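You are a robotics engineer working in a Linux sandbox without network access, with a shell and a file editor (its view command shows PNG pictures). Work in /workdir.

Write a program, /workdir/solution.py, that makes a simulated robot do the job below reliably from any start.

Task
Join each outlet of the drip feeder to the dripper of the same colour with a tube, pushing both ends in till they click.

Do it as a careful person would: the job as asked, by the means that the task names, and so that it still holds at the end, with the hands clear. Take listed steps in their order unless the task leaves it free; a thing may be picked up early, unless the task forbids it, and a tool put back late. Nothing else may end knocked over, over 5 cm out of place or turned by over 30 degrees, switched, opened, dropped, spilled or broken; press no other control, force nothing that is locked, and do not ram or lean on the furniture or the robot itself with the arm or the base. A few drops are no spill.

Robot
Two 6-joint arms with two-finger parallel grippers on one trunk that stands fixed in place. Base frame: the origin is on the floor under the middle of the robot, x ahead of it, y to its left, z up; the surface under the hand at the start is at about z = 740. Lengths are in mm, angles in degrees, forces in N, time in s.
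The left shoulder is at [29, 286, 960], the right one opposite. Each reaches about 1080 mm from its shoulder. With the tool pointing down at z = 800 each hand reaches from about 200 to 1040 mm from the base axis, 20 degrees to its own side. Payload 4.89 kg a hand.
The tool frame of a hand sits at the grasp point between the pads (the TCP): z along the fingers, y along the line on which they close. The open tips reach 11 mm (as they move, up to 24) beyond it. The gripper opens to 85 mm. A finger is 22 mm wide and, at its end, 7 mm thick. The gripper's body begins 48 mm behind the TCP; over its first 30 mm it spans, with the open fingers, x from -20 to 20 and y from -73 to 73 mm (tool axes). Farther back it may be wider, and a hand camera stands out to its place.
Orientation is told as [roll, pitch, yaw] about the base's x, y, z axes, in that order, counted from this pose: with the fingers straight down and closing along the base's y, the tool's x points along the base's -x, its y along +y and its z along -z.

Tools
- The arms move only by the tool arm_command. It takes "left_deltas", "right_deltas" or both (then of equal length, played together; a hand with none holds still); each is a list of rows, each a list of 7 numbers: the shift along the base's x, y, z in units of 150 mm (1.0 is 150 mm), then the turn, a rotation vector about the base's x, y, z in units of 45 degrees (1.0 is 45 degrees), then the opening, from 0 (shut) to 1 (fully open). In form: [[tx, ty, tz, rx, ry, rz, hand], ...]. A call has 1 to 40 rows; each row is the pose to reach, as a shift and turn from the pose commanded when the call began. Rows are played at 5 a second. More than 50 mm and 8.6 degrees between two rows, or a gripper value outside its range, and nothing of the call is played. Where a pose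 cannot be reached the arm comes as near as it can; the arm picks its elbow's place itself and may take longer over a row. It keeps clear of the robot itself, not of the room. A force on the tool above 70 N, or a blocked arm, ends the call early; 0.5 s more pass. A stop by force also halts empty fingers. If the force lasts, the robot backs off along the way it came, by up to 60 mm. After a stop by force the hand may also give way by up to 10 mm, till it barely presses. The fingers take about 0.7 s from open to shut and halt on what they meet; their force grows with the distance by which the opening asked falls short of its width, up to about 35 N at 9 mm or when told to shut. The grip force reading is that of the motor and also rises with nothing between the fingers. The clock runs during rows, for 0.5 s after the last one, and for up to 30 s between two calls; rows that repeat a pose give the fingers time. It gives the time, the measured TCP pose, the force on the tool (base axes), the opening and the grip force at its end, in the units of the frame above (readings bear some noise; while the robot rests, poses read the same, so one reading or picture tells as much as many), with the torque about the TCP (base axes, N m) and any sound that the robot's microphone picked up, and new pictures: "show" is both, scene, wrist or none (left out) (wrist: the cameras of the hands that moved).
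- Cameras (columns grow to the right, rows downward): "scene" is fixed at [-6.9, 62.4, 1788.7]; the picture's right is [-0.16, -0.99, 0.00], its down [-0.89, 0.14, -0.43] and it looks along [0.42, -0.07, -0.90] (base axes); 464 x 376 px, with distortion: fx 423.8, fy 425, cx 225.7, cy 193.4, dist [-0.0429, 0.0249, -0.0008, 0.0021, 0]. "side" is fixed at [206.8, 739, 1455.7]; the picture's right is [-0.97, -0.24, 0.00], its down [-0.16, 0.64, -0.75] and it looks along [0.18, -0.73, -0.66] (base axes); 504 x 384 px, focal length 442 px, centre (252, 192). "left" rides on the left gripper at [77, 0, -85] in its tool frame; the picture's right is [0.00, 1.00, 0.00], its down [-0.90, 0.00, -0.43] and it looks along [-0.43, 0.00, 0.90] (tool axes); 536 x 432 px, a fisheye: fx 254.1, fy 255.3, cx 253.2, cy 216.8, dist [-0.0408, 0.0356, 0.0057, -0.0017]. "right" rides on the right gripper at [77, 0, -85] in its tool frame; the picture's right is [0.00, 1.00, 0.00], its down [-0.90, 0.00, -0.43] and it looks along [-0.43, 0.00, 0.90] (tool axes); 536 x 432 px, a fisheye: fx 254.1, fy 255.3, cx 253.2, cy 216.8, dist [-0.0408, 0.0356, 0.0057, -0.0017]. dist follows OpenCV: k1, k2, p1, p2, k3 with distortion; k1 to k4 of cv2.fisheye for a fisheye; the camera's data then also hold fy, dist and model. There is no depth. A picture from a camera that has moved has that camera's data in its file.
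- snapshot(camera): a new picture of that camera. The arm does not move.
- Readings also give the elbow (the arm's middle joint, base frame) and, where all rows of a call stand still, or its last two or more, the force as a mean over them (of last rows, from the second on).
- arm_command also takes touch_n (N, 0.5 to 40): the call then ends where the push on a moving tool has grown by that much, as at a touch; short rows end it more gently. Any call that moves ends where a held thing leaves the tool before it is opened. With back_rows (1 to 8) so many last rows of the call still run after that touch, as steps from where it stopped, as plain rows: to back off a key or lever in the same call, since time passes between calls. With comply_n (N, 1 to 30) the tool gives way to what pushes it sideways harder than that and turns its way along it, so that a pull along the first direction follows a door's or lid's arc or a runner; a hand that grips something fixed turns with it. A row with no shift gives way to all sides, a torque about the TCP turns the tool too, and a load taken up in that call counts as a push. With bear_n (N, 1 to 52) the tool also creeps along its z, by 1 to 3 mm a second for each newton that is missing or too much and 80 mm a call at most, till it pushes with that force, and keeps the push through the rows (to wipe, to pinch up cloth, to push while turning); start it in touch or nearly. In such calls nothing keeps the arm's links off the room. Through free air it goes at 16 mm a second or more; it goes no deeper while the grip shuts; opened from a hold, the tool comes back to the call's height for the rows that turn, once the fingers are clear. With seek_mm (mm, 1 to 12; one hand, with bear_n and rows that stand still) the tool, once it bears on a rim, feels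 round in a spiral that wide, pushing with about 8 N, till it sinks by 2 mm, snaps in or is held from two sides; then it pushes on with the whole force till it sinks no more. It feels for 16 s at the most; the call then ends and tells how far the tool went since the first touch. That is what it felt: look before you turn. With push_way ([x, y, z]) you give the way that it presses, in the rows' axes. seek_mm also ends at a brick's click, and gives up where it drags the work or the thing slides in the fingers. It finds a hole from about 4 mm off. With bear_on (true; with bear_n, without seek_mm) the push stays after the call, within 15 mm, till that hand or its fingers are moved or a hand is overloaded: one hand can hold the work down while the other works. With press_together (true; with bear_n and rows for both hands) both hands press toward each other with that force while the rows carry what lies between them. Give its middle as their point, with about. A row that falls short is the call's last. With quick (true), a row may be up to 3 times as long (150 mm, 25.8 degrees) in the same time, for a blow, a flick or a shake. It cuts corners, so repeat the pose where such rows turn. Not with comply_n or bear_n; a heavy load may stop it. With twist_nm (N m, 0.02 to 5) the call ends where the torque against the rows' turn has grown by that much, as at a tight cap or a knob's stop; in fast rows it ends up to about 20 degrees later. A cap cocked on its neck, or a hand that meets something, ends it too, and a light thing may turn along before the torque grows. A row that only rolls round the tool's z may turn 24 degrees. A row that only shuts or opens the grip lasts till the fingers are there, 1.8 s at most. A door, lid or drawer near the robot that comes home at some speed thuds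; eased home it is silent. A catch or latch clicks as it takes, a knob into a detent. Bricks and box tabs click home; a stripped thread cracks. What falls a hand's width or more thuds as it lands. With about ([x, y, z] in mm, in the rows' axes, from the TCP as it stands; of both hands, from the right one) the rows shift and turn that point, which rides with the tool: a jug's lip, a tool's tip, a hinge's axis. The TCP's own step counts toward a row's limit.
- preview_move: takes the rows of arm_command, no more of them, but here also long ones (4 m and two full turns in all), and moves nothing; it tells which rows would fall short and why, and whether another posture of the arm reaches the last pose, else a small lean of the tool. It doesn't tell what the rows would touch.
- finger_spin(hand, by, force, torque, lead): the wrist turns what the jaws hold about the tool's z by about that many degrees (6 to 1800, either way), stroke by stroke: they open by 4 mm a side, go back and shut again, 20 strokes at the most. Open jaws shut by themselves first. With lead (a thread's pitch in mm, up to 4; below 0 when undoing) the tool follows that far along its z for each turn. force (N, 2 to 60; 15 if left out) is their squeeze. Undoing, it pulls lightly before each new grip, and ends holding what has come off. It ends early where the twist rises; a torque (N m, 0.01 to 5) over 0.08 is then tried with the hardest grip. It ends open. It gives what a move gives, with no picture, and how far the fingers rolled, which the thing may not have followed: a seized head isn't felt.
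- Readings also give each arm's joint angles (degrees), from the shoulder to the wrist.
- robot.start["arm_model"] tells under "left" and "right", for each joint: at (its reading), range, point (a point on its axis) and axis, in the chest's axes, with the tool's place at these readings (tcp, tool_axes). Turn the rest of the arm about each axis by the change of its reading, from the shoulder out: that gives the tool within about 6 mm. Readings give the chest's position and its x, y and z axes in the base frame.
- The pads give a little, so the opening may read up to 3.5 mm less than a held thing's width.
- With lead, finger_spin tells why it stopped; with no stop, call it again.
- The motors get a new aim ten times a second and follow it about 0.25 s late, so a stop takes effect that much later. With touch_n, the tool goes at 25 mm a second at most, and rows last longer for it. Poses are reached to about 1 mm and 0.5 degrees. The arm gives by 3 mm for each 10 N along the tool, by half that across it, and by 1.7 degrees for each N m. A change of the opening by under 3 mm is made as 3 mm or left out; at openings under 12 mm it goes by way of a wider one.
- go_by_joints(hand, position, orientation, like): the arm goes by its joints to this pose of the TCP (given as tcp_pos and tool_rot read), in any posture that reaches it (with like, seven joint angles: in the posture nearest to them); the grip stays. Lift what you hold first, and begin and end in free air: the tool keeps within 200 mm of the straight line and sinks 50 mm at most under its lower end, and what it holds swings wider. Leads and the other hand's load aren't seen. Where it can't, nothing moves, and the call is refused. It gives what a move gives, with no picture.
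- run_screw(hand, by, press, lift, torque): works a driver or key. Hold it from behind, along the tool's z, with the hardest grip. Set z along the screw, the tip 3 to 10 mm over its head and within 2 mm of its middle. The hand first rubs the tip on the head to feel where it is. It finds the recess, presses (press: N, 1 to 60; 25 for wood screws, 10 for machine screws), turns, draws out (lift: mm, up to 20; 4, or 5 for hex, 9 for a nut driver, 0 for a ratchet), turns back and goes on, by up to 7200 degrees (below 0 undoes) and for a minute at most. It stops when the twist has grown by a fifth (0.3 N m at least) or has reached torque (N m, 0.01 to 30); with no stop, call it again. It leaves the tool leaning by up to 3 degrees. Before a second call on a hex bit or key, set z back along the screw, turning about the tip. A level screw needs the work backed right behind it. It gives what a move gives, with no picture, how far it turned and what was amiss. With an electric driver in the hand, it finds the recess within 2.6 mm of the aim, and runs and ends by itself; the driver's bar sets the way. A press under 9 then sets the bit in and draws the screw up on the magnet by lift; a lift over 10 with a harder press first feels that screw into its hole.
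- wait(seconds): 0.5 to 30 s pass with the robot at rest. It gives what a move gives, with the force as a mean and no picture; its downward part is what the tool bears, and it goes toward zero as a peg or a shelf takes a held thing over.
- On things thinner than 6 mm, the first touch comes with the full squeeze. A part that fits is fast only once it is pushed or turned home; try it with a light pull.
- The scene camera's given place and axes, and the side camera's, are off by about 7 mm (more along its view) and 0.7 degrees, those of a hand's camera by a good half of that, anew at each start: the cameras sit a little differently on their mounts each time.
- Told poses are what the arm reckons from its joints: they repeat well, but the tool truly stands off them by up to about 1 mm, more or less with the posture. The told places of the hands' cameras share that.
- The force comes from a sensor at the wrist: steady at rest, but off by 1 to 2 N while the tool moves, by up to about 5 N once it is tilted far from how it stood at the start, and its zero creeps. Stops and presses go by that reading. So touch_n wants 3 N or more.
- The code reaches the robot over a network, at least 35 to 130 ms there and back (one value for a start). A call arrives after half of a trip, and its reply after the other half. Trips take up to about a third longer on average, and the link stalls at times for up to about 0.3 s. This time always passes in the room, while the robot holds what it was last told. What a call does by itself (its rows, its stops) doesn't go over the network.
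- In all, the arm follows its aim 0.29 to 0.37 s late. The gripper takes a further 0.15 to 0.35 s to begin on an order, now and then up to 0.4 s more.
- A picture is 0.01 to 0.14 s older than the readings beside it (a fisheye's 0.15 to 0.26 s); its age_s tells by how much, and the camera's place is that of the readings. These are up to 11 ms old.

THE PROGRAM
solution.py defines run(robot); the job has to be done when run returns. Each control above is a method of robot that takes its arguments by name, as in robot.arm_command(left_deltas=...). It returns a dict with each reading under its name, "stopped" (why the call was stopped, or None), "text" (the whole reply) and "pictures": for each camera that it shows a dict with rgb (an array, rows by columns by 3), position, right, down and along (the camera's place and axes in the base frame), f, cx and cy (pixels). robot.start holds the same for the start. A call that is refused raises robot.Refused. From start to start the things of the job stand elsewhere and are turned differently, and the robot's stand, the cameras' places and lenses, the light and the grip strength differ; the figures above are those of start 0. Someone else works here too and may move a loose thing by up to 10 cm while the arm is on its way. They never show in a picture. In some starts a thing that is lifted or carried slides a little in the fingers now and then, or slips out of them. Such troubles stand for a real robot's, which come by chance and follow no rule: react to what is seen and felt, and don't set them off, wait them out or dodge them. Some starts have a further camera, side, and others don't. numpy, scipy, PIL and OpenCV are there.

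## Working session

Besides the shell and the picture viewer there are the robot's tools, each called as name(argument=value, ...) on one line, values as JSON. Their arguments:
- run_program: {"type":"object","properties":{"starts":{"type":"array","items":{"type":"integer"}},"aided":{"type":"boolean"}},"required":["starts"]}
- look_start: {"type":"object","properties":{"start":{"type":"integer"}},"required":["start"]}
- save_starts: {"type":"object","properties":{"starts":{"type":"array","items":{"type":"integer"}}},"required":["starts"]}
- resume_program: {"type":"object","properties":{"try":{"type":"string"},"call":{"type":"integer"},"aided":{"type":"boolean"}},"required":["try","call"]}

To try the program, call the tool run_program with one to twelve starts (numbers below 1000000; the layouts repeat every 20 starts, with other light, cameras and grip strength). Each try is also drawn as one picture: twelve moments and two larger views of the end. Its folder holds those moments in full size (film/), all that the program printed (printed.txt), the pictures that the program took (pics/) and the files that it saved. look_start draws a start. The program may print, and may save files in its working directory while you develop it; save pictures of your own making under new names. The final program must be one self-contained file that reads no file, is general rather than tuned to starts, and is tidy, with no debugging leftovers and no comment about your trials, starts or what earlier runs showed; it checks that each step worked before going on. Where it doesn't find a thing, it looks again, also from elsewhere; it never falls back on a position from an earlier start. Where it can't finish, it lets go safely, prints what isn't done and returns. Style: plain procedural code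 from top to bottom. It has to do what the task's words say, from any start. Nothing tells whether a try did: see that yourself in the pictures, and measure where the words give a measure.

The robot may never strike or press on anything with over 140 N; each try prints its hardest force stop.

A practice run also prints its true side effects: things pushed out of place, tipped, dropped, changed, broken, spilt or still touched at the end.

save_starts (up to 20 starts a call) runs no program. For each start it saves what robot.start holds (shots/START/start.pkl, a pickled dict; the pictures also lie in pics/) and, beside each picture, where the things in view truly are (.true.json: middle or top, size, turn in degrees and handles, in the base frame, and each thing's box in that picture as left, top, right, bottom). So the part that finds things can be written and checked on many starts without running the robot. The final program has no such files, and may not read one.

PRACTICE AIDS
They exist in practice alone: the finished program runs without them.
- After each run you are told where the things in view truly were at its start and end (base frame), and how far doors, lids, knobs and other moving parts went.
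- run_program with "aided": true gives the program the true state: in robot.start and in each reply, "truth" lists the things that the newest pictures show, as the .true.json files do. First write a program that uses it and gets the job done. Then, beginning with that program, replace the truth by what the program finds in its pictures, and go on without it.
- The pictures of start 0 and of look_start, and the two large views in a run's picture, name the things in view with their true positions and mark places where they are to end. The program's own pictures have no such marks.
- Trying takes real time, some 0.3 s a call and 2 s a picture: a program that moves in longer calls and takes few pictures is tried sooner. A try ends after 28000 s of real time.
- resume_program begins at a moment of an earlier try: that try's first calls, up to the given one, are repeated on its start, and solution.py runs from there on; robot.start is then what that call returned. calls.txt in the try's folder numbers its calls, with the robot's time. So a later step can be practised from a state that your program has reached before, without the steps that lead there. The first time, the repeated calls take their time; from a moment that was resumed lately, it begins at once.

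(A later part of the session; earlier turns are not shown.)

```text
................................................................................................................................................................................................................................................................................................................................................................................................................................................................................................................................................................................................................................................................................................................................................................................................................................................................................................................................................................................................................................................................................................................................................................................................................................................................................................................................................................................................................................................................................................................................................................................................................................................................................................................................................................................................................................................................................................................................................................................................................................................................................
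 1003 filled [0, 1, 2, 3, 4, 5, 6, 7, 8, 9, 10, 11]

start 8: the program ran to its end; ended at 1222 s after 764 calls; force stops 0; side effects: none; picture: runs/041_start8/film.png
truly, at the start (base frame, mm): drip tube middle [316.0, 251.0, 752.0]; tube end middle [302.0, 377.0, 755.0], turned 37.0 degrees; tube end middle [346.0, 374.0, 755.0], turned 29.0 degrees; drip tube middle [299.0, -34.0, 752.0]; tube end middle [285.0, 92.0, 755.0], turned 37.0 degrees; tube end middle [329.0, 89.0, 755.0], turned 29.0 degrees; drip tube middle [281.0, -318.0, 752.0]; tube end middle [267.0, -192.0, 755.0], turned 37.0 degrees; tube end middle [311.0, -195.0, 755.0], turned 29.0 degrees; drip tube middle [404.0, 245.0, 752.0]; tube end middle [390.0, 371.0, 755.0], turned 37.0 degrees; tube end middle [434.0, 368.0, 755.0], turned 29.0 degrees; drip tube middle [387.0, -39.0, 752.0]; tube end middle [373.0, 87.0, 755.0], turned 37.0 degrees; tube end middle [416.0, 84.0, 755.0], turned 29.0 degrees; drip tube middle [369.0, -324.0, 752.0]
truly, at the end (base frame, mm): drip tube middle [436.0, -201.0, 845.0]; tube end middle [476.0, -376.0, 839.0], turned -171.0 degrees; tube end middle [458.0, -28.0, 791.0], turned -99.0 degrees; drip tube middle [399.0, 149.0, 837.0]; tube end middle [511.0, 192.0, 839.0], turned -118.0 degrees; tube end middle [464.0, 53.0, 791.0], turned 97.0 degrees; drip tube middle [437.0, -138.0, 813.0]; tube end middle [487.0, -217.0, 839.0], turned 165.0 degrees; tube end middle [454.0, -67.0, 791.0], turned -86.0 degrees; drip tube middle [406.0, 199.0, 846.0]; tube end middle [516.0, 272.0, 839.0], turned -129.0 degrees; tube end middle [468.0, 93.0, 791.0], turned 92.0 degrees; drip tube middle [447.0, 193.0, 825.0]; tube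 end middle [521.0, 352.0, 839.0], turned -122.0 degrees; tube end middle [462.0, 14.0, 791.0], turned 78.0 degrees; drip tube middle [394.0, -216.0, 834.0]
oad 10.9 [-2.5  0.3] False
 1206   probe [-2.5  0. ] 0
 1208   push 0 0 depth 2.2 load 2.8 [0.2 2.8] False
 1209   push 0 0 depth 3.4 load 4.6 [0.2 0.2] False
 1210   push 0 0 depth 6.3 load 5.7 [0.1 0. ] False
 1211   push 0 0 depth 7.2 load 9.5 [0.  0.5] False
 1212   push 0 0 depth 8.5 load 14.6 [0.3 0.2] False
 1212   heard snap
 1212   push 0 0 depth 12.5 load 9.2 [-0.2 -0.1] True
 1217 checkpoint call 758
 1222 over 0 tubes sure 1.00 []
....................................................................................................................................................................................................................................................................................................................................................................................................................................................................................................................................................................................................................................................................................................................................................................................................................................................................................................................................................................................................................................................................................................................................................................................................................................................................................................................................................................................................................................................................................................................................................................................................................................................................................................................................................................................................................................................................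............................................................................................................................................................................................................
 1222 filled [0, 1, 2, 3, 4, 5, 6, 7, 8, 9, 10, 11]

start 9: the program ran to its end; ended at 858 s after 620 calls; force stops 0; side effects: none; picture: runs/041_start9/film.png
truly, at the start (base frame, mm): drip tube middle [320.0, 210.0, 752.0]; tube end middle [302.0, 335.0, 755.0], turned 39.0 degrees; tube end middle [346.0, 334.0, 755.0], turned 30.0 degrees; drip tube middle [311.0, -75.0, 752.0]; tube end middle [293.0, 50.0, 755.0], turned 39.0 degrees; tube end middle [337.0, 49.0, 755.0], turned 30.0 degrees; drip tube middle [301.0, -360.0, 752.0]; tube end middle [283.0, -235.0, 755.0], turned 39.0 degrees; tube end middle [327.0, -236.0, 755.0], turned 30.0 degrees; drip tube middle [408.0, 207.0, 752.0]; tube end middle [390.0, 332.0, 755.0], turned 39.0 degrees; tube end middle [434.0, 331.0, 755.0], turned 30.0 degrees; drip tube middle [398.0, -78.0, 752.0]; tube end middle [381.0, 47.0, 755.0], turned 39.0 degrees; tube end middle [425.0, 46.0, 755.0], turned 30.0 degrees; drip tube middle [389.0, -363.0, 752.0]
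truly, at the end (base frame, mm): drip tube middle [453.0, -238.0, 850.0]; tube end middle [498.0, -412.0, 839.0], turned 166.0 degrees; tube end middle [471.0, -67.0, 791.0], turned 108.0 degrees; drip tube middle [407.0, 109.0, 838.0]; tube end middle [517.0, 157.0, 839.0], turned -120.0 degrees; tube end middle [473.0, 14.0, 791.0], turned 93.0 degrees; drip tube middle [430.0, -190.0, 817.0]; tube end middle [503.0, -253.0, 839.0], turned 148.0 degrees; tube end middle [469.0, -106.0, 791.0], turned 81.0 degrees; drip tube middle [410.0, 159.0, 847.0]; tube end middle [519.0, 237.0, 839.0], turned -132.0 degrees; tube end middle [474.0, 54.0, 791.0], turned -107.0 degrees; drip tube middle [453.0, 153.0, 826.0]; tube end middle [522.0, 317.0, 839.0], turned -124.0 degrees; tube end middle [472.0, -25.0, 791.0], turned 81.0 degrees; drip tube middle [429.0, -252.0, 810.0]
clarity 0.76 drift 0.8
  840   probe [0. 0.] 0
  844   push 0 0 depth 2.7 load 2.6 [-0.8  1.8] False
  845   push 0 0 depth 4.4 load 5.8 [-0.1  0.1] False
  846   push 0 0 depth 6.4 load 6.1 [0.1 0.1] False
  847   push 0 0 depth 7.6 load 10.6 [-0.1 -0.6] False
  848   push 0 0 depth 8.9 load 15.5 [-0.4 -0.7] False
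  848   heard snap
  848   push 0 0 depth 12.6 load 11.8 [0.4 2.1] True
  853 checkpoint call 614
  857 over 0 tubes sure 1.00 []
................................................................................................................................................................................................................................................................................................................................................................................................................................................................................................................................................................................................................................................................................................................................................................................................................................................................................................................................................................................................................................................................................................................................................................................................................................................................................................................................................................................................................................................................................................................................................................................................................................................................................................................................................................................................................................................................................................................................................................................................................................................................................
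  857 filled [0, 1, 2, 3, 4, 5, 6, 7, 8, 9, 10, 11]

start 10: the program ran to its end; ended at 825 s after 653 calls; force stops 0; side effects: none; picture: runs/041_start10/film.png
truly, at the start (base frame, mm): drip tube middle [327.0, 72.0, 752.0]; tube end middle [296.0, 195.0, 755.0], turned 45.0 degrees; tube end middle [340.0, 198.0, 755.0], turned 36.0 degrees; drip tube middle [346.0, -212.0, 752.0]; tube end middle [316.0, -89.0, 755.0], turned 45.0 degrees; tube end middle [360.0, -86.0, 755.0], turned 36.0 degrees; drip tube middle [366.0, -497.0, 752.0]; tube end middle [335.0, -374.0, 755.0], turned 45.0 degrees; tube end middle [379.0, -371.0, 755.0], turned 36.0 degrees; drip tube middle [414.0, 78.0, 752.0]; tube end middle [384.0, 201.0, 755.0], turned 45.0 degrees; tube end middle [428.0, 204.0, 755.0], turned 36.0 degrees; drip tube middle [434.0, -206.0, 752.0]; tube end middle [404.0, -83.0, 755.0], turned 45.0 degrees; tube end middle [448.0, -80.0, 755.0], turned 36.0 degrees; drip tube middle [454.0, -490.0, 752.0]
truly, at the end (base frame, mm): drip tube middle [492.0, -364.0, 848.0]; tube end middle [505.0, -188.0, 791.0], turned -102.0 degrees; tube end middle [567.0, -529.0, 839.0], turned 179.0 degrees; drip tube middle [422.0, -19.0, 835.0]; tube end middle [527.0, 39.0, 839.0], turned -114.0 degrees; tube end middle [499.0, -107.0, 791.0], turned 107.0 degrees; drip tube middle [468.0, -319.0, 824.0]; tube end middle [556.0, -369.0, 839.0], turned 155.0 degrees; tube end middle [508.0, -227.0, 791.0], turned 92.0 degrees; drip tube middle [420.0, 34.0, 845.0]; tube end middle [522.0, 119.0, 840.0], turned -128.0 degrees; tube end middle [496.0, -67.0, 791.0], turned 127.0 degrees; drip tube middle [463.0, 28.0, 828.0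]; tube end middle [517.0, 199.0, 839.0], turned -124.0 degrees; tube end middle [502.0, -147.0, 791.0], turned 86.0 degrees; drip tube middle [482.0, -375.0, 811.0]
ad 5.7 [-0.8  0.1] False
  804   push 0 0 depth 8.7 load 13.3 [-0.1  0.1] False
  805   push 0 0 depth 9.3 load 18.3 [-0.   0.2] False
  806   push 0 0 depth 9.8 load 24.2 [0.1 1.9] False
  812   behind 7.7 [-2.  -0.3 -0.2]
  812   push 9 0 depth 1.1 load 8.0 [-0.5] False
  814   push 9 0 depth 2.6 load 14.6 [-0.8] False
  815   heard snap
  815   push 9 0 depth 6.6 load 13.7 [0.] True
  819 checkpoint call 647
  824 over 0 tubes sure 1.00 []
...........................................................................................................................................................................................................................................................................................................................................................................................................................................................................................................................................................................................................................................................................................................................................................................................................................................................................................................................................................................................................................................................................................................................................................................................................................................................................................................................................................................................................................................................................................................................................................................................................................................................................................................................................................................................................................................................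.....................................................................................................................................................................................................................
  824 filled [0, 1, 2, 3, 4, 5, 6, 7, 8, 9, 10, 11]

start 11: the program ran to its end; ended at 827 s after 634 calls; force stops 0; side effects: none; picture: runs/041_start11/film.png
truly, at the start (base frame, mm): drip tube middle [380.0, 207.0, 752.0]; tube end middle [366.0, 333.0, 755.0], turned 37.0 degrees; tube end middle [410.0, 331.0, 755.0], turned 29.0 degrees; drip tube middle [363.0, -77.0, 752.0]; tube end middle [348.0, 49.0, 755.0], turned 37.0 degrees; tube end middle [392.0, 46.0, 755.0], turned 29.0 degrees; drip tube middle [345.0, -362.0, 752.0]; tube end middle [331.0, -236.0, 755.0], turned 37.0 degrees; tube end middle [375.0, -238.0, 755.0], turned 29.0 degrees; drip tube middle [468.0, 202.0, 752.0]; tube end middle [454.0, 328.0, 755.0], turned 37.0 degrees; tube end middle [497.0, 325.0, 755.0], turned 29.0 degrees; drip tube middle [450.0, -82.0, 752.0]; tube end middle [436.0, 43.0, 755.0], turned 37.0 degrees; tube end middle [480.0, 41.0, 755.0], turned 29.0 degrees; drip tube middle [433.0, -367.0, 752.0]
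truly, at the end (base frame, mm): drip tube middle [495.0, -247.0, 842.0]; tube end middle [540.0, -419.0, 839.0], turned -173.0 degrees; tube end middle [523.0, -74.0, 791.0], turned -114.0 degrees; drip tube middle [463.0, 104.0, 837.0]; tube end middle [575.0, 149.0, 839.0], turned -120.0 degrees; tube end middle [528.0, 8.0, 791.0], turned 113.0 degrees; drip tube middle [474.0, -200.0, 816.0]; tube end middle [550.0, -260.0, 840.0], turned 149.0 degrees; tube end middle [521.0, -113.0, 791.0], turned 83.0 degrees; drip tube middle [469.0, 156.0, 848.0]; tube end middle [580.0, 229.0, 839.0], turned -134.0 degrees; tube end middle [531.0, 47.0, 791.0], turned -166.0 degrees; drip tube middle [509.0, 146.0, 828.0]; tube end middle [585.0, 308.0, 839.0], turned -122.0 degrees; tube end middle [525.0, -32.0, 791.0], turned 80.0 degrees; drip tube middle [475.0, -257.0, 810.0]
. ] clarity 0.67 drift 0.8
  809   probe [0. 0.] 0
  813   push 0 0 depth 2.5 load 1.5 [0.1 0.3] False
  814   push 0 0 depth 3.5 load 4.3 [0.5 0.1] False
  815   push 0 0 depth 6.6 load 5.7 [0.3 0.2] False
  816   push 0 0 depth 7.4 load 9.5 [ 0.2 -0.2] False
  817   push 0 0 depth 8.8 load 13.9 [-0.5 -0.2] False
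  818   heard snap
  818   push 0 0 depth 12.5 load 7.9 [-0.1  0.1] True
  821 checkpoint call 628
  826 over 0 tubes sure 1.00 []
................................................................................................................................................................................................................................................................................................................................................................................................................................................................................................................................................................................................................................................................................................................................................................................................................................................................................................................................................................................................................................................................................................................................................................................................................................................................................................................................................................................................................................................................................................................................................................................................................................................................................................................................................................................................................................................................................................................................................................................................................................................................................
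  826 filled [0, 1, 2, 3, 4, 5, 6, 7, 8, 9, 10, 11]
```

```bash
cd /workdir; for i in 0 2 6 7 8; do echo "== $i"; sed -n '/dropped at/,$p' runs/041_start$i/printed.txt | grep -vE "push |survey |^\.\.\.|checkpoint|in hand|  hold|heard snap|  fit|near|  down|held|space|probe \[0. 0.\]" | cut -c1-135 | head -$([ $i = 6 ] && echo 45 || echo 22); done
```

```text
== 0
  351 dropped at [-100.6 -279.   233.9]
Trouble: injected drop
  366 over 3 tubes sure -0.09 []
  371 over 3 tubes sure -0.06 []
  377 over 3 tubes sure -0.09 []
  383 over 3 tubes sure -0.08 []
  388 haul [-221.9 -158.1    0. ] 198.00000000000003 210.0
  388 drag right [-221.9 -158.1   24. ] [-116.2   17.6   32. ] yaw 19 to 91 tilt 0
  396   grip 3.1 [0.1 0.3 2.2]
  425 over 3 tubes sure 0.88 [[-264.3, 130.1, 6.5, 90.3, 0.0]]
Trouble: the free end of a tube could not be reached
  431 over 3 tubes sure 0.88 [[-264.1, 130.1, 6.5, 89.9, 0.0]]
Trouble: the free end of a tube could not be reached
  438 over 3 tubes sure 0.88 [[-264.8, 128.9, 6.5, 92.4, 0.0]]
Trouble: the free end of a tube could not be reached
  445 over 3 tubes sure 0.88 [[-264.4, 130.1, 6.5, 90.5, 0.0]]
Trouble: the free end of a tube could not be reached
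  452 over 3 tubes sure 0.89 [[-264.2, 129.0, 6.5, 90.4, 0.0]]
Trouble: the free end of a tube could not be reached
  458 filled [0, 3, 4, 6, 8]
== 2
  403 dropped at [-76.4 -72.8 111.9]
Trouble: injected drop
  418 over 3 tubes sure 0.94 []
  418 pick [-84.6, -40.4, 6.5, 82.4, 0.0] left 8 0 80.35243748635736
  435   grip 12.7 [-0.3  0.5  0.5]
  437 outlet 1 50 55
  446   socket [0.  0.4 0.2] clarity 0.29 drift 0.3
Trouble: there was no room to hold the feeder
  470 over 3 tubes sure 0.94 []
  470 pick [-75.2, -34.0, 6.5, 65.5, 0.0] left 15 0 63.431596021815096
  487   grip 12.7 [0.5 0.2 0.5]
  489 outlet 1 50 55
  498   socket [0.  0.1 0. ] clarity 0.28 drift -0.1
Trouble: there was no room to hold the feeder
  520 over 3 tubes sure 0.95 []
  520 pick [-68.0, -32.0, 6.5, 52.0, 0.0] left 15 0 49.90256980767683
  537   grip 12.7 [0.3 0.  0.3]
  539 outlet 1 50 55
  547   socket [0.  0.4 0.1] clarity 0.29 drift 0.4
Trouble: there was no room to hold the feeder
  570 over 3 tubes sure 0.95 []
  570 pick [-61.8, -32.3, 6.5, 44.0, 0.0] left 15 0 41.92448654118206
== 6
  770 dropped at [-144.6 -325.5  169.9]
Trouble: injected drop
  783 over 0 tubes sure 0.70 [[-283.1, -277.1, 6.5, -126.5, 0.0]]
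  788 over 0 tubes sure 0.00 []
  793 over 0 tubes sure 0.54 [[-277.2, -272.8, 6.5, -129.1, -0.0]]
  798 over 0 tubes sure 0.00 []
  798 stray [-267.9, -242.2, 71.8, -130.4, -62.5] [18.3 18.1]
  803 haul [ -42.3 -198.2    0. ] 389.9999999999998 288.0
  807 drag left [ -42.3 -198.2   24. ] [-149.   141.3   32. ] yaw 24 to -96 tilt 0
  815   grip 4.8 [1.4 1.3 9.8]
Trouble: a move was stopped: stopped in row 12 (left hand): the force on the tool changed by as much as was asked; the commanded pose n
  916 drippers [[29.6, 203.1, 81.3], [30.8, 284.1, 81.3], [31.0, 366.1, 81.3], [1.1, -168.5, 81.3], [1.8, -253.5, 81.3], [3.8, -332.9, 
  921 over 0 tubes sure 0.95 [[-162.8, -295.7, 6.5, -114.6, -0.0]]
  921 pick [-162.8, -295.7, 6.5, -114.6, -0.0] right 32 0 -120.24923952298047
  940   grip 12.9 [ 0.6 -0.8  0.1]
  941 dripper 5 yaw -15.0 room 16 swing 240
  969   socket [ 0.2 -0.3  0. ] clarity 0.64 drift 0.1
  988 over 0 tubes sure 1.00 []
  988 filled [0, 1, 2, 3, 4, 5, 6, 7, 8, 9, 10, 11]
== 7
  561 dropped at [ 24.8 294.7 228.3]
Trouble: injected drop
  574 over 1 tubes sure 0.50 [[2.9, 212.0, 6.5, 7.9, -0.0]]
  579 over 1 tubes sure 0.50 [[13.0, 222.0, 6.5, 2.4, -0.0]]
  584 over 1 tubes sure 0.50 [[-11.2, 219.4, 6.5, 2.8, -0.0]]
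  588 over 1 tubes sure 0.50 [[4.5, 202.0, 6.5, 14.5, -0.0]]
  588 stray [-16.9, 214.3, 44.5, 4.7, -27.2] [18.1  7.8]
  594 drag left [-26.7 213.5  67. ] [-90.1 389.2  26. ] yaw 3 to 98 tilt 0
  601   grip 0.0 [-0.5 -1.  -0.3]
Trouble: the fingers did not get hold of what they reached for
  607 over 1 tubes sure 0.50 [[2.0, 194.4, 6.5, 7.9, -0.0]]
  611 over 1 tubes sure 0.50 [[-12.2, 197.8, 6.5, 190.6, 0.0]]
  616 over 1 tubes sure 0.50 [[-2.1, 197.1, 6.5, 2.5, -0.0]]
  621 over 1 tubes sure 0.50 [[3.0, 191.7, 6.5, 16.1, 0.0]]
  621 stray [-7.4, 195.9, 17.1, 2.3, -37.0] [17.  16.8]
  627 haul [-212.7  161.6    0. ] 59.999999999999986 234.0
  627 drag left [-212.7  161.6   24. ] [-126.3  -31.    32. ] yaw 58 to 88 tilt 0
  636   grip 4.4 [ 0.3 -0.5 -0.1]
  665 over 1 tubes sure 0.50 [[1.0, 125.2, 6.5, 38.7, -0.0]]
  670 over 1 tubes sure 0.50 [[3.5, 126.8, 6.5, 37.9, -0.0]]
  676 over 1 tubes sure 0.50 [[-3.0, 125.3, 6.5, 26.7, -0.0]]
  681 over 1 tubes sure 0.50 [[0.0, 122.8, 6.5, 49.1, 0.0]]
== 8
  317 dropped at [-187.6 -195.3  195.2]
Trouble: injected drop
  329 over 3 tubes sure 0.73 [[-265.5, -94.3, 6.5, 129.9, -0.0]]
  335 over 3 tubes sure 0.84 [[-266.4, -93.1, 6.5, 132.3, 0.0]]
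  338 haul [-132.2 -264.6    0. ] 168.0 252.0
  338 drag right [-126.2 -265.9   26. ] [-133.8   47.3   34. ] yaw -15 to 87 tilt -15
  347   grip 4.3 [ 0.  -0.4  1. ]
  379 over 3 tubes sure 0.92 [[-85.1, -198.5, 6.5, -75.9, 0.0]]
  379 pick [-85.1, -198.5, 6.5, -75.9, 0.0] right 32 0 -79.10016926014083
  397   grip 12.7 [-1.6  2.3  1.3]
  398 dripper 4 yaw -22.5 room 12 swing 130
  425   socket [0.1 0.5 0. ] clarity 1.16 drift 0.3
  442 over 3 tubes sure 0.92 []
  442 drag right [-190.6 -196.9   24. ] [-165.  -56.   26.] yaw 87 to 87 tilt 0
  452   grip 12.7 [ 0.7 -0.2  4.6]
  470 over 3 tubes sure 0.94 []
  470 pick [-102.6, -66.3, 6.5, 78.1, 0.0] right 15 0 74.86168453182063
  487   grip 13.2 [ 1.9 -1.1  0.2]
  489 outlet 1 50 55
  499   socket [-0.   1.   0.5] clarity 0.35 drift 0.2
  525 over 2 tubes sure 0.95 [[-162.0, 61.7, 6.5, 75.8, -0.0]]
  525 drag right [-164.7   51.    24. ] [ -90.1 -389.2   26. ] yaw -107 to 77 tilt 0
```

View /workdir/runs/041_start0/film.png

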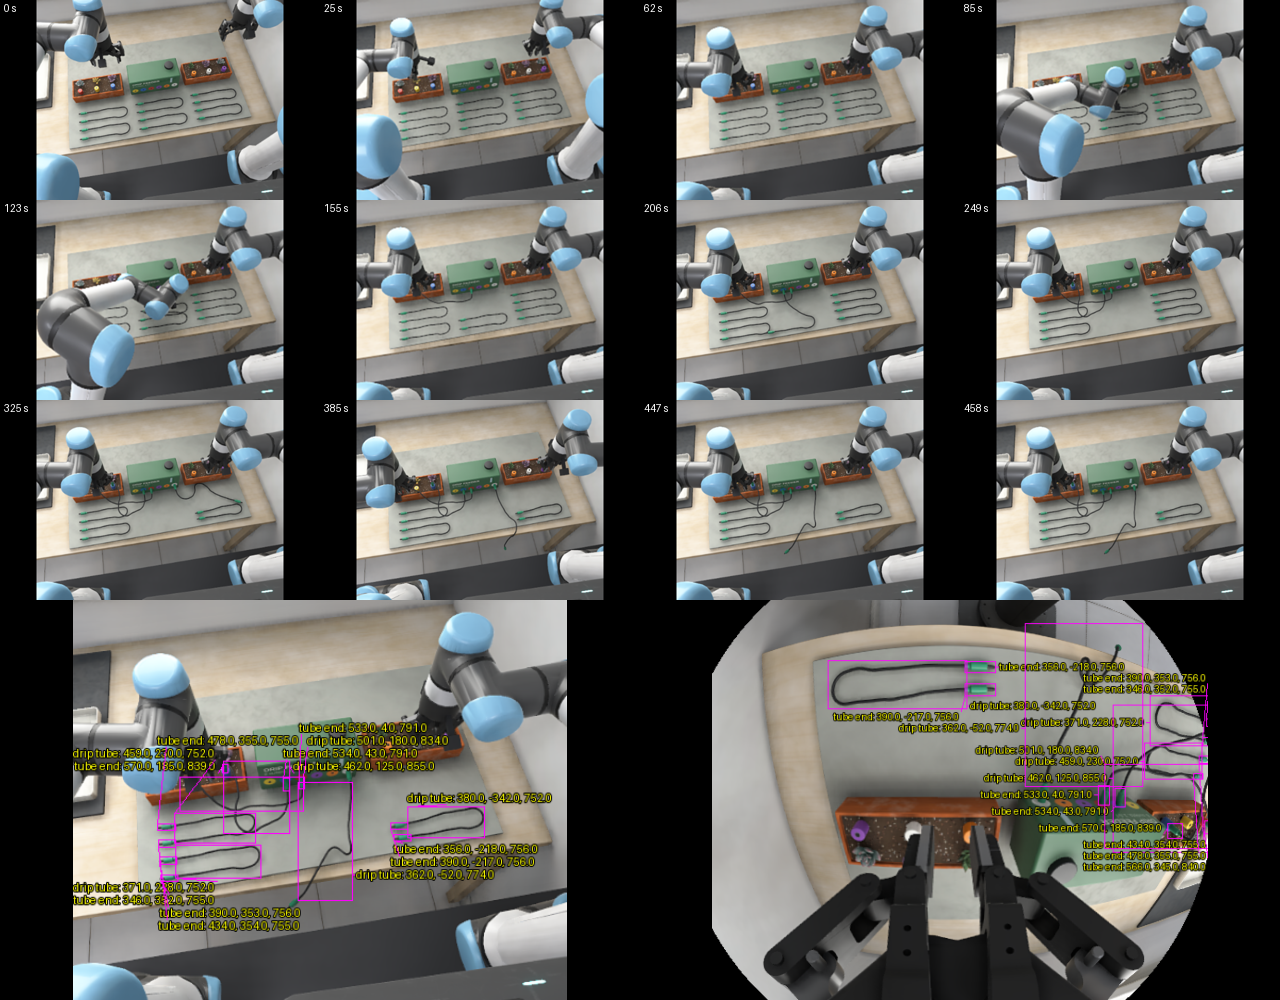

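```bash
cd /workdir && ls && wc -l src/* main.py solution.py && cat build.sh && cat main.py
```

```text
a.txt
b.txt
base.py
bias.py
brief.py
build.sh
cam.py
crop.py
dev.py
ed.py
kin.py
lint.py
main.py
main_full.py
main_keep.py
mm.py
mont.py
p1.py
pics
rep.py
resume.txt
runs
shots
show.py
solution.py
src
src_015
src_023
src_027
src_030
src_033
src_old
start0
t1.py
t2.py
t3.py
t4.py
t5.py
t6.py
t7.py
t8.py
tr.py
u1.py
u10.py
u2.py
u3.py
u4.py
u5.py
u6.py
u7.py
u8.py
u9.py
v
w1.py
w2.py
w3.py
w4.py
w5.py
x1.py
x2.py
x3.py
x4.py
x5.py
y1.py
y2.py
y3.py
y4.py
y5.py
y6.py
y7.py
z1.py
z2.py
z3.py
z4.py
z5.py
z6.py
z7.py
z8.py
   137 src/a_core.py
   168 src/b_fixtures.py
   195 src/c_tubes.py
   226 src/d_motion.py
   109 src/e_survey.py
   640 src/f_job.py
    67 src/z_dev.py
    43 src/z_inject.py
    18 main.py
  1603 solution.py
  3206 total
#!/bin/sh
cd /workdir && cat src/[a-z]_*.py main.py > solution.py && python3 -c "import ast;ast.parse(open('solution.py').read())" && wc -l solution.py
STEPS, TRIES = 40, 5


def run(robot):
    job = dev_job(robot)
    inject(job)
    for _ in range(STEPS):
        try:
            if next_step(job):
                break
            job.failures = 0
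            checkpoint(job)
        except (RuntimeError, robot.Refused) as trouble:
            print(f"Trouble: {trouble}")
            if not recover(job) or job.failures == TRIES:
                break
    print("." * 2000)
    note("filled", sorted(map(int, job.filled)))
```

```bash
cd /workdir && cat src/a_core.py
```

```text
"""Join each outlet of the drip feeder to the dripper of the same colour with a tube.

Lengths are in mm and angles in degrees. A pose is (x, y, z, yaw, tilt, roll): the fingers
point `tilt` ahead of straight down, toward `yaw`. A frame is (x, y, z, yaw). The feeder's frame
has its origin at the foot of the front face, x into the feeder and y to the left.
"""
from itertools import islice, product
from types import SimpleNamespace

import cv2
import numpy as np
from numpy.lib.stride_tricks import sliding_window_view
from scipy.optimize import least_squares, linear_sum_assignment
from scipy.spatial.transform import Rotation

X, Y, Z = np.eye(3)
HANDS = ("left", "right")
SIDE = {"left": 1, "right": -1}
OTHER = {"left": "right", "right": "left"}

TABLE = 745.0
MAT_EDGE, TABLE_EDGE = -218.0, -225.0
FEEDER_SIZE = np.array([100.0, 250.0, 120.0])
OUTLETS = np.array([[0.0, y, 42.0] for y in range(-100, 101, 40)])
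OUTLET_RADII = (4.0, 15.0)
DRIPPERS = {"left": (6, 7, 8), "right": (9, 10, 11)}  # as sockets; the outlets are 0 to 5
DRIPPER_RADII = (4.0, 11.0)
DRIPPER_HEIGHT = 81.3
# A plug is measured from its shoulder: the barb lies ahead of it, the grip and collar behind.
BARB, GRIP, COLLAR = 12.0, 22.0, 6.0
GRIP_RADIUS, COLLAR_RADIUS = 6.5, 3.75


# ---------------------------------------------------------------- geometry

def turn(axis, degrees):
    return cv2.Rodrigues(np.radians(degrees) * np.asarray(axis, float))[0]


def rotation_vector(matrix):
    return Rotation.from_matrix(matrix).as_rotvec()


def unit(v):
    return v / (np.linalg.norm(v, axis=-1, keepdims=True) + 1e-12)


def distance(a, b):
    return np.linalg.norm(np.asarray(a) - np.asarray(b), axis=-1)


def wrapped(degrees):
    return (degrees + 180) % 360 - 180


def heading(yaw, pitch=0.0):
    return turn(Z, yaw) @ turn(Y, -pitch) @ X


def to_base(frame, points):
    return np.asarray(points, float) @ turn(Z, frame[3]).T + frame[:3]


def to_frame(frame, points):
    return (np.asarray(points, float) - frame[:3]) @ turn(Z, frame[3])


def tool_axes(pose):
    return turn(Z, pose[3]) @ turn(X, pose[5]) @ turn(Y, 180 - pose[4])


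def pose_with(tool_point, place, angles):
    """The pose with these angles that brings a point of the tool to this place."""
    pose = np.r_[place, angles].astype(float)
    pose[:3] -= tool_axes(pose) @ tool_point
    return pose


def shifted(pose, shift):
    return pose + np.r_[shift, 0, 0, 0]


def grid(*ranges):
    return np.stack(np.meshgrid(*ranges, indexing="ij"), -1)


# ---------------------------------------------------------------- cameras

def make_view(picture, hand, offset, gains):
    """A hand camera's picture, white-balanced and with its mounting offset taken out."""
    axes = np.array([picture["right"], picture["down"], picture["along"]], float)
    view = SimpleNamespace(hand=hand, lens=picture, told=(np.array(picture["position"], float), axes))
    view.rgb = (picture["rgb"] * gains).astype(np.float32)
    return mounted(view, offset)


def mounted(view, offset):
    place, axes = view.told
    view.place = place + offset[:3] @ axes
    view.axes = turn(offset[3:], 1.0).T @ axes
    return view


def lens_curve(lens, angle):
    return angle * np.polyval([*lens["dist"][3::-1], 1.0], angle * angle)


def project(view, points):
    lens = view.lens
    q = (np.asarray(points, float) - view.place) @ view.axes.T
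    off_axis = np.hypot(q[..., 0], q[..., 1]) + 1e-9
    scale = lens_curve(lens, np.arctan2(off_axis, q[..., 2])) / off_axis
    return q[..., :2] * scale[..., None] * [lens["f"], lens["fy"]] + [lens["cx"], lens["cy"]]


def rays(view, pixels):
    lens = view.lens
    xy = (np.asarray(pixels, float) - [lens["cx"], lens["cy"]]) / [lens["f"], lens["fy"]]
    table = np.linspace(0, 1.5, 300)
    angle = np.interp(np.linalg.norm(xy, axis=-1), lens_curve(lens, table), table)[..., None]
    return np.concatenate([unit(xy) * np.sin(angle), np.cos(angle)], -1) @ view.axes


def in_sight(view, points):
    """Which points show in the part of the picture that the hand's own fingers leave free."""
    q = unit((np.asarray(points, float) - view.place) @ view.axes.T)
    pixels = project(view, points)
    inside = np.all((pixels > 2) & (pixels < np.array(view.rgb.shape[1::-1]) - 3), -1)
    return inside & (q[..., 2] > 0.55) & (q[..., 1] < 0.06 + 0.8 * q[..., 0] ** 2)


def sample(view, image, points):
    """What an image of this view holds at a grid of points in space."""
    pixels = project(view, points).astype(np.float32)
    return cv2.remap(image, pixels, None, cv2.INTER_LINEAR)
```

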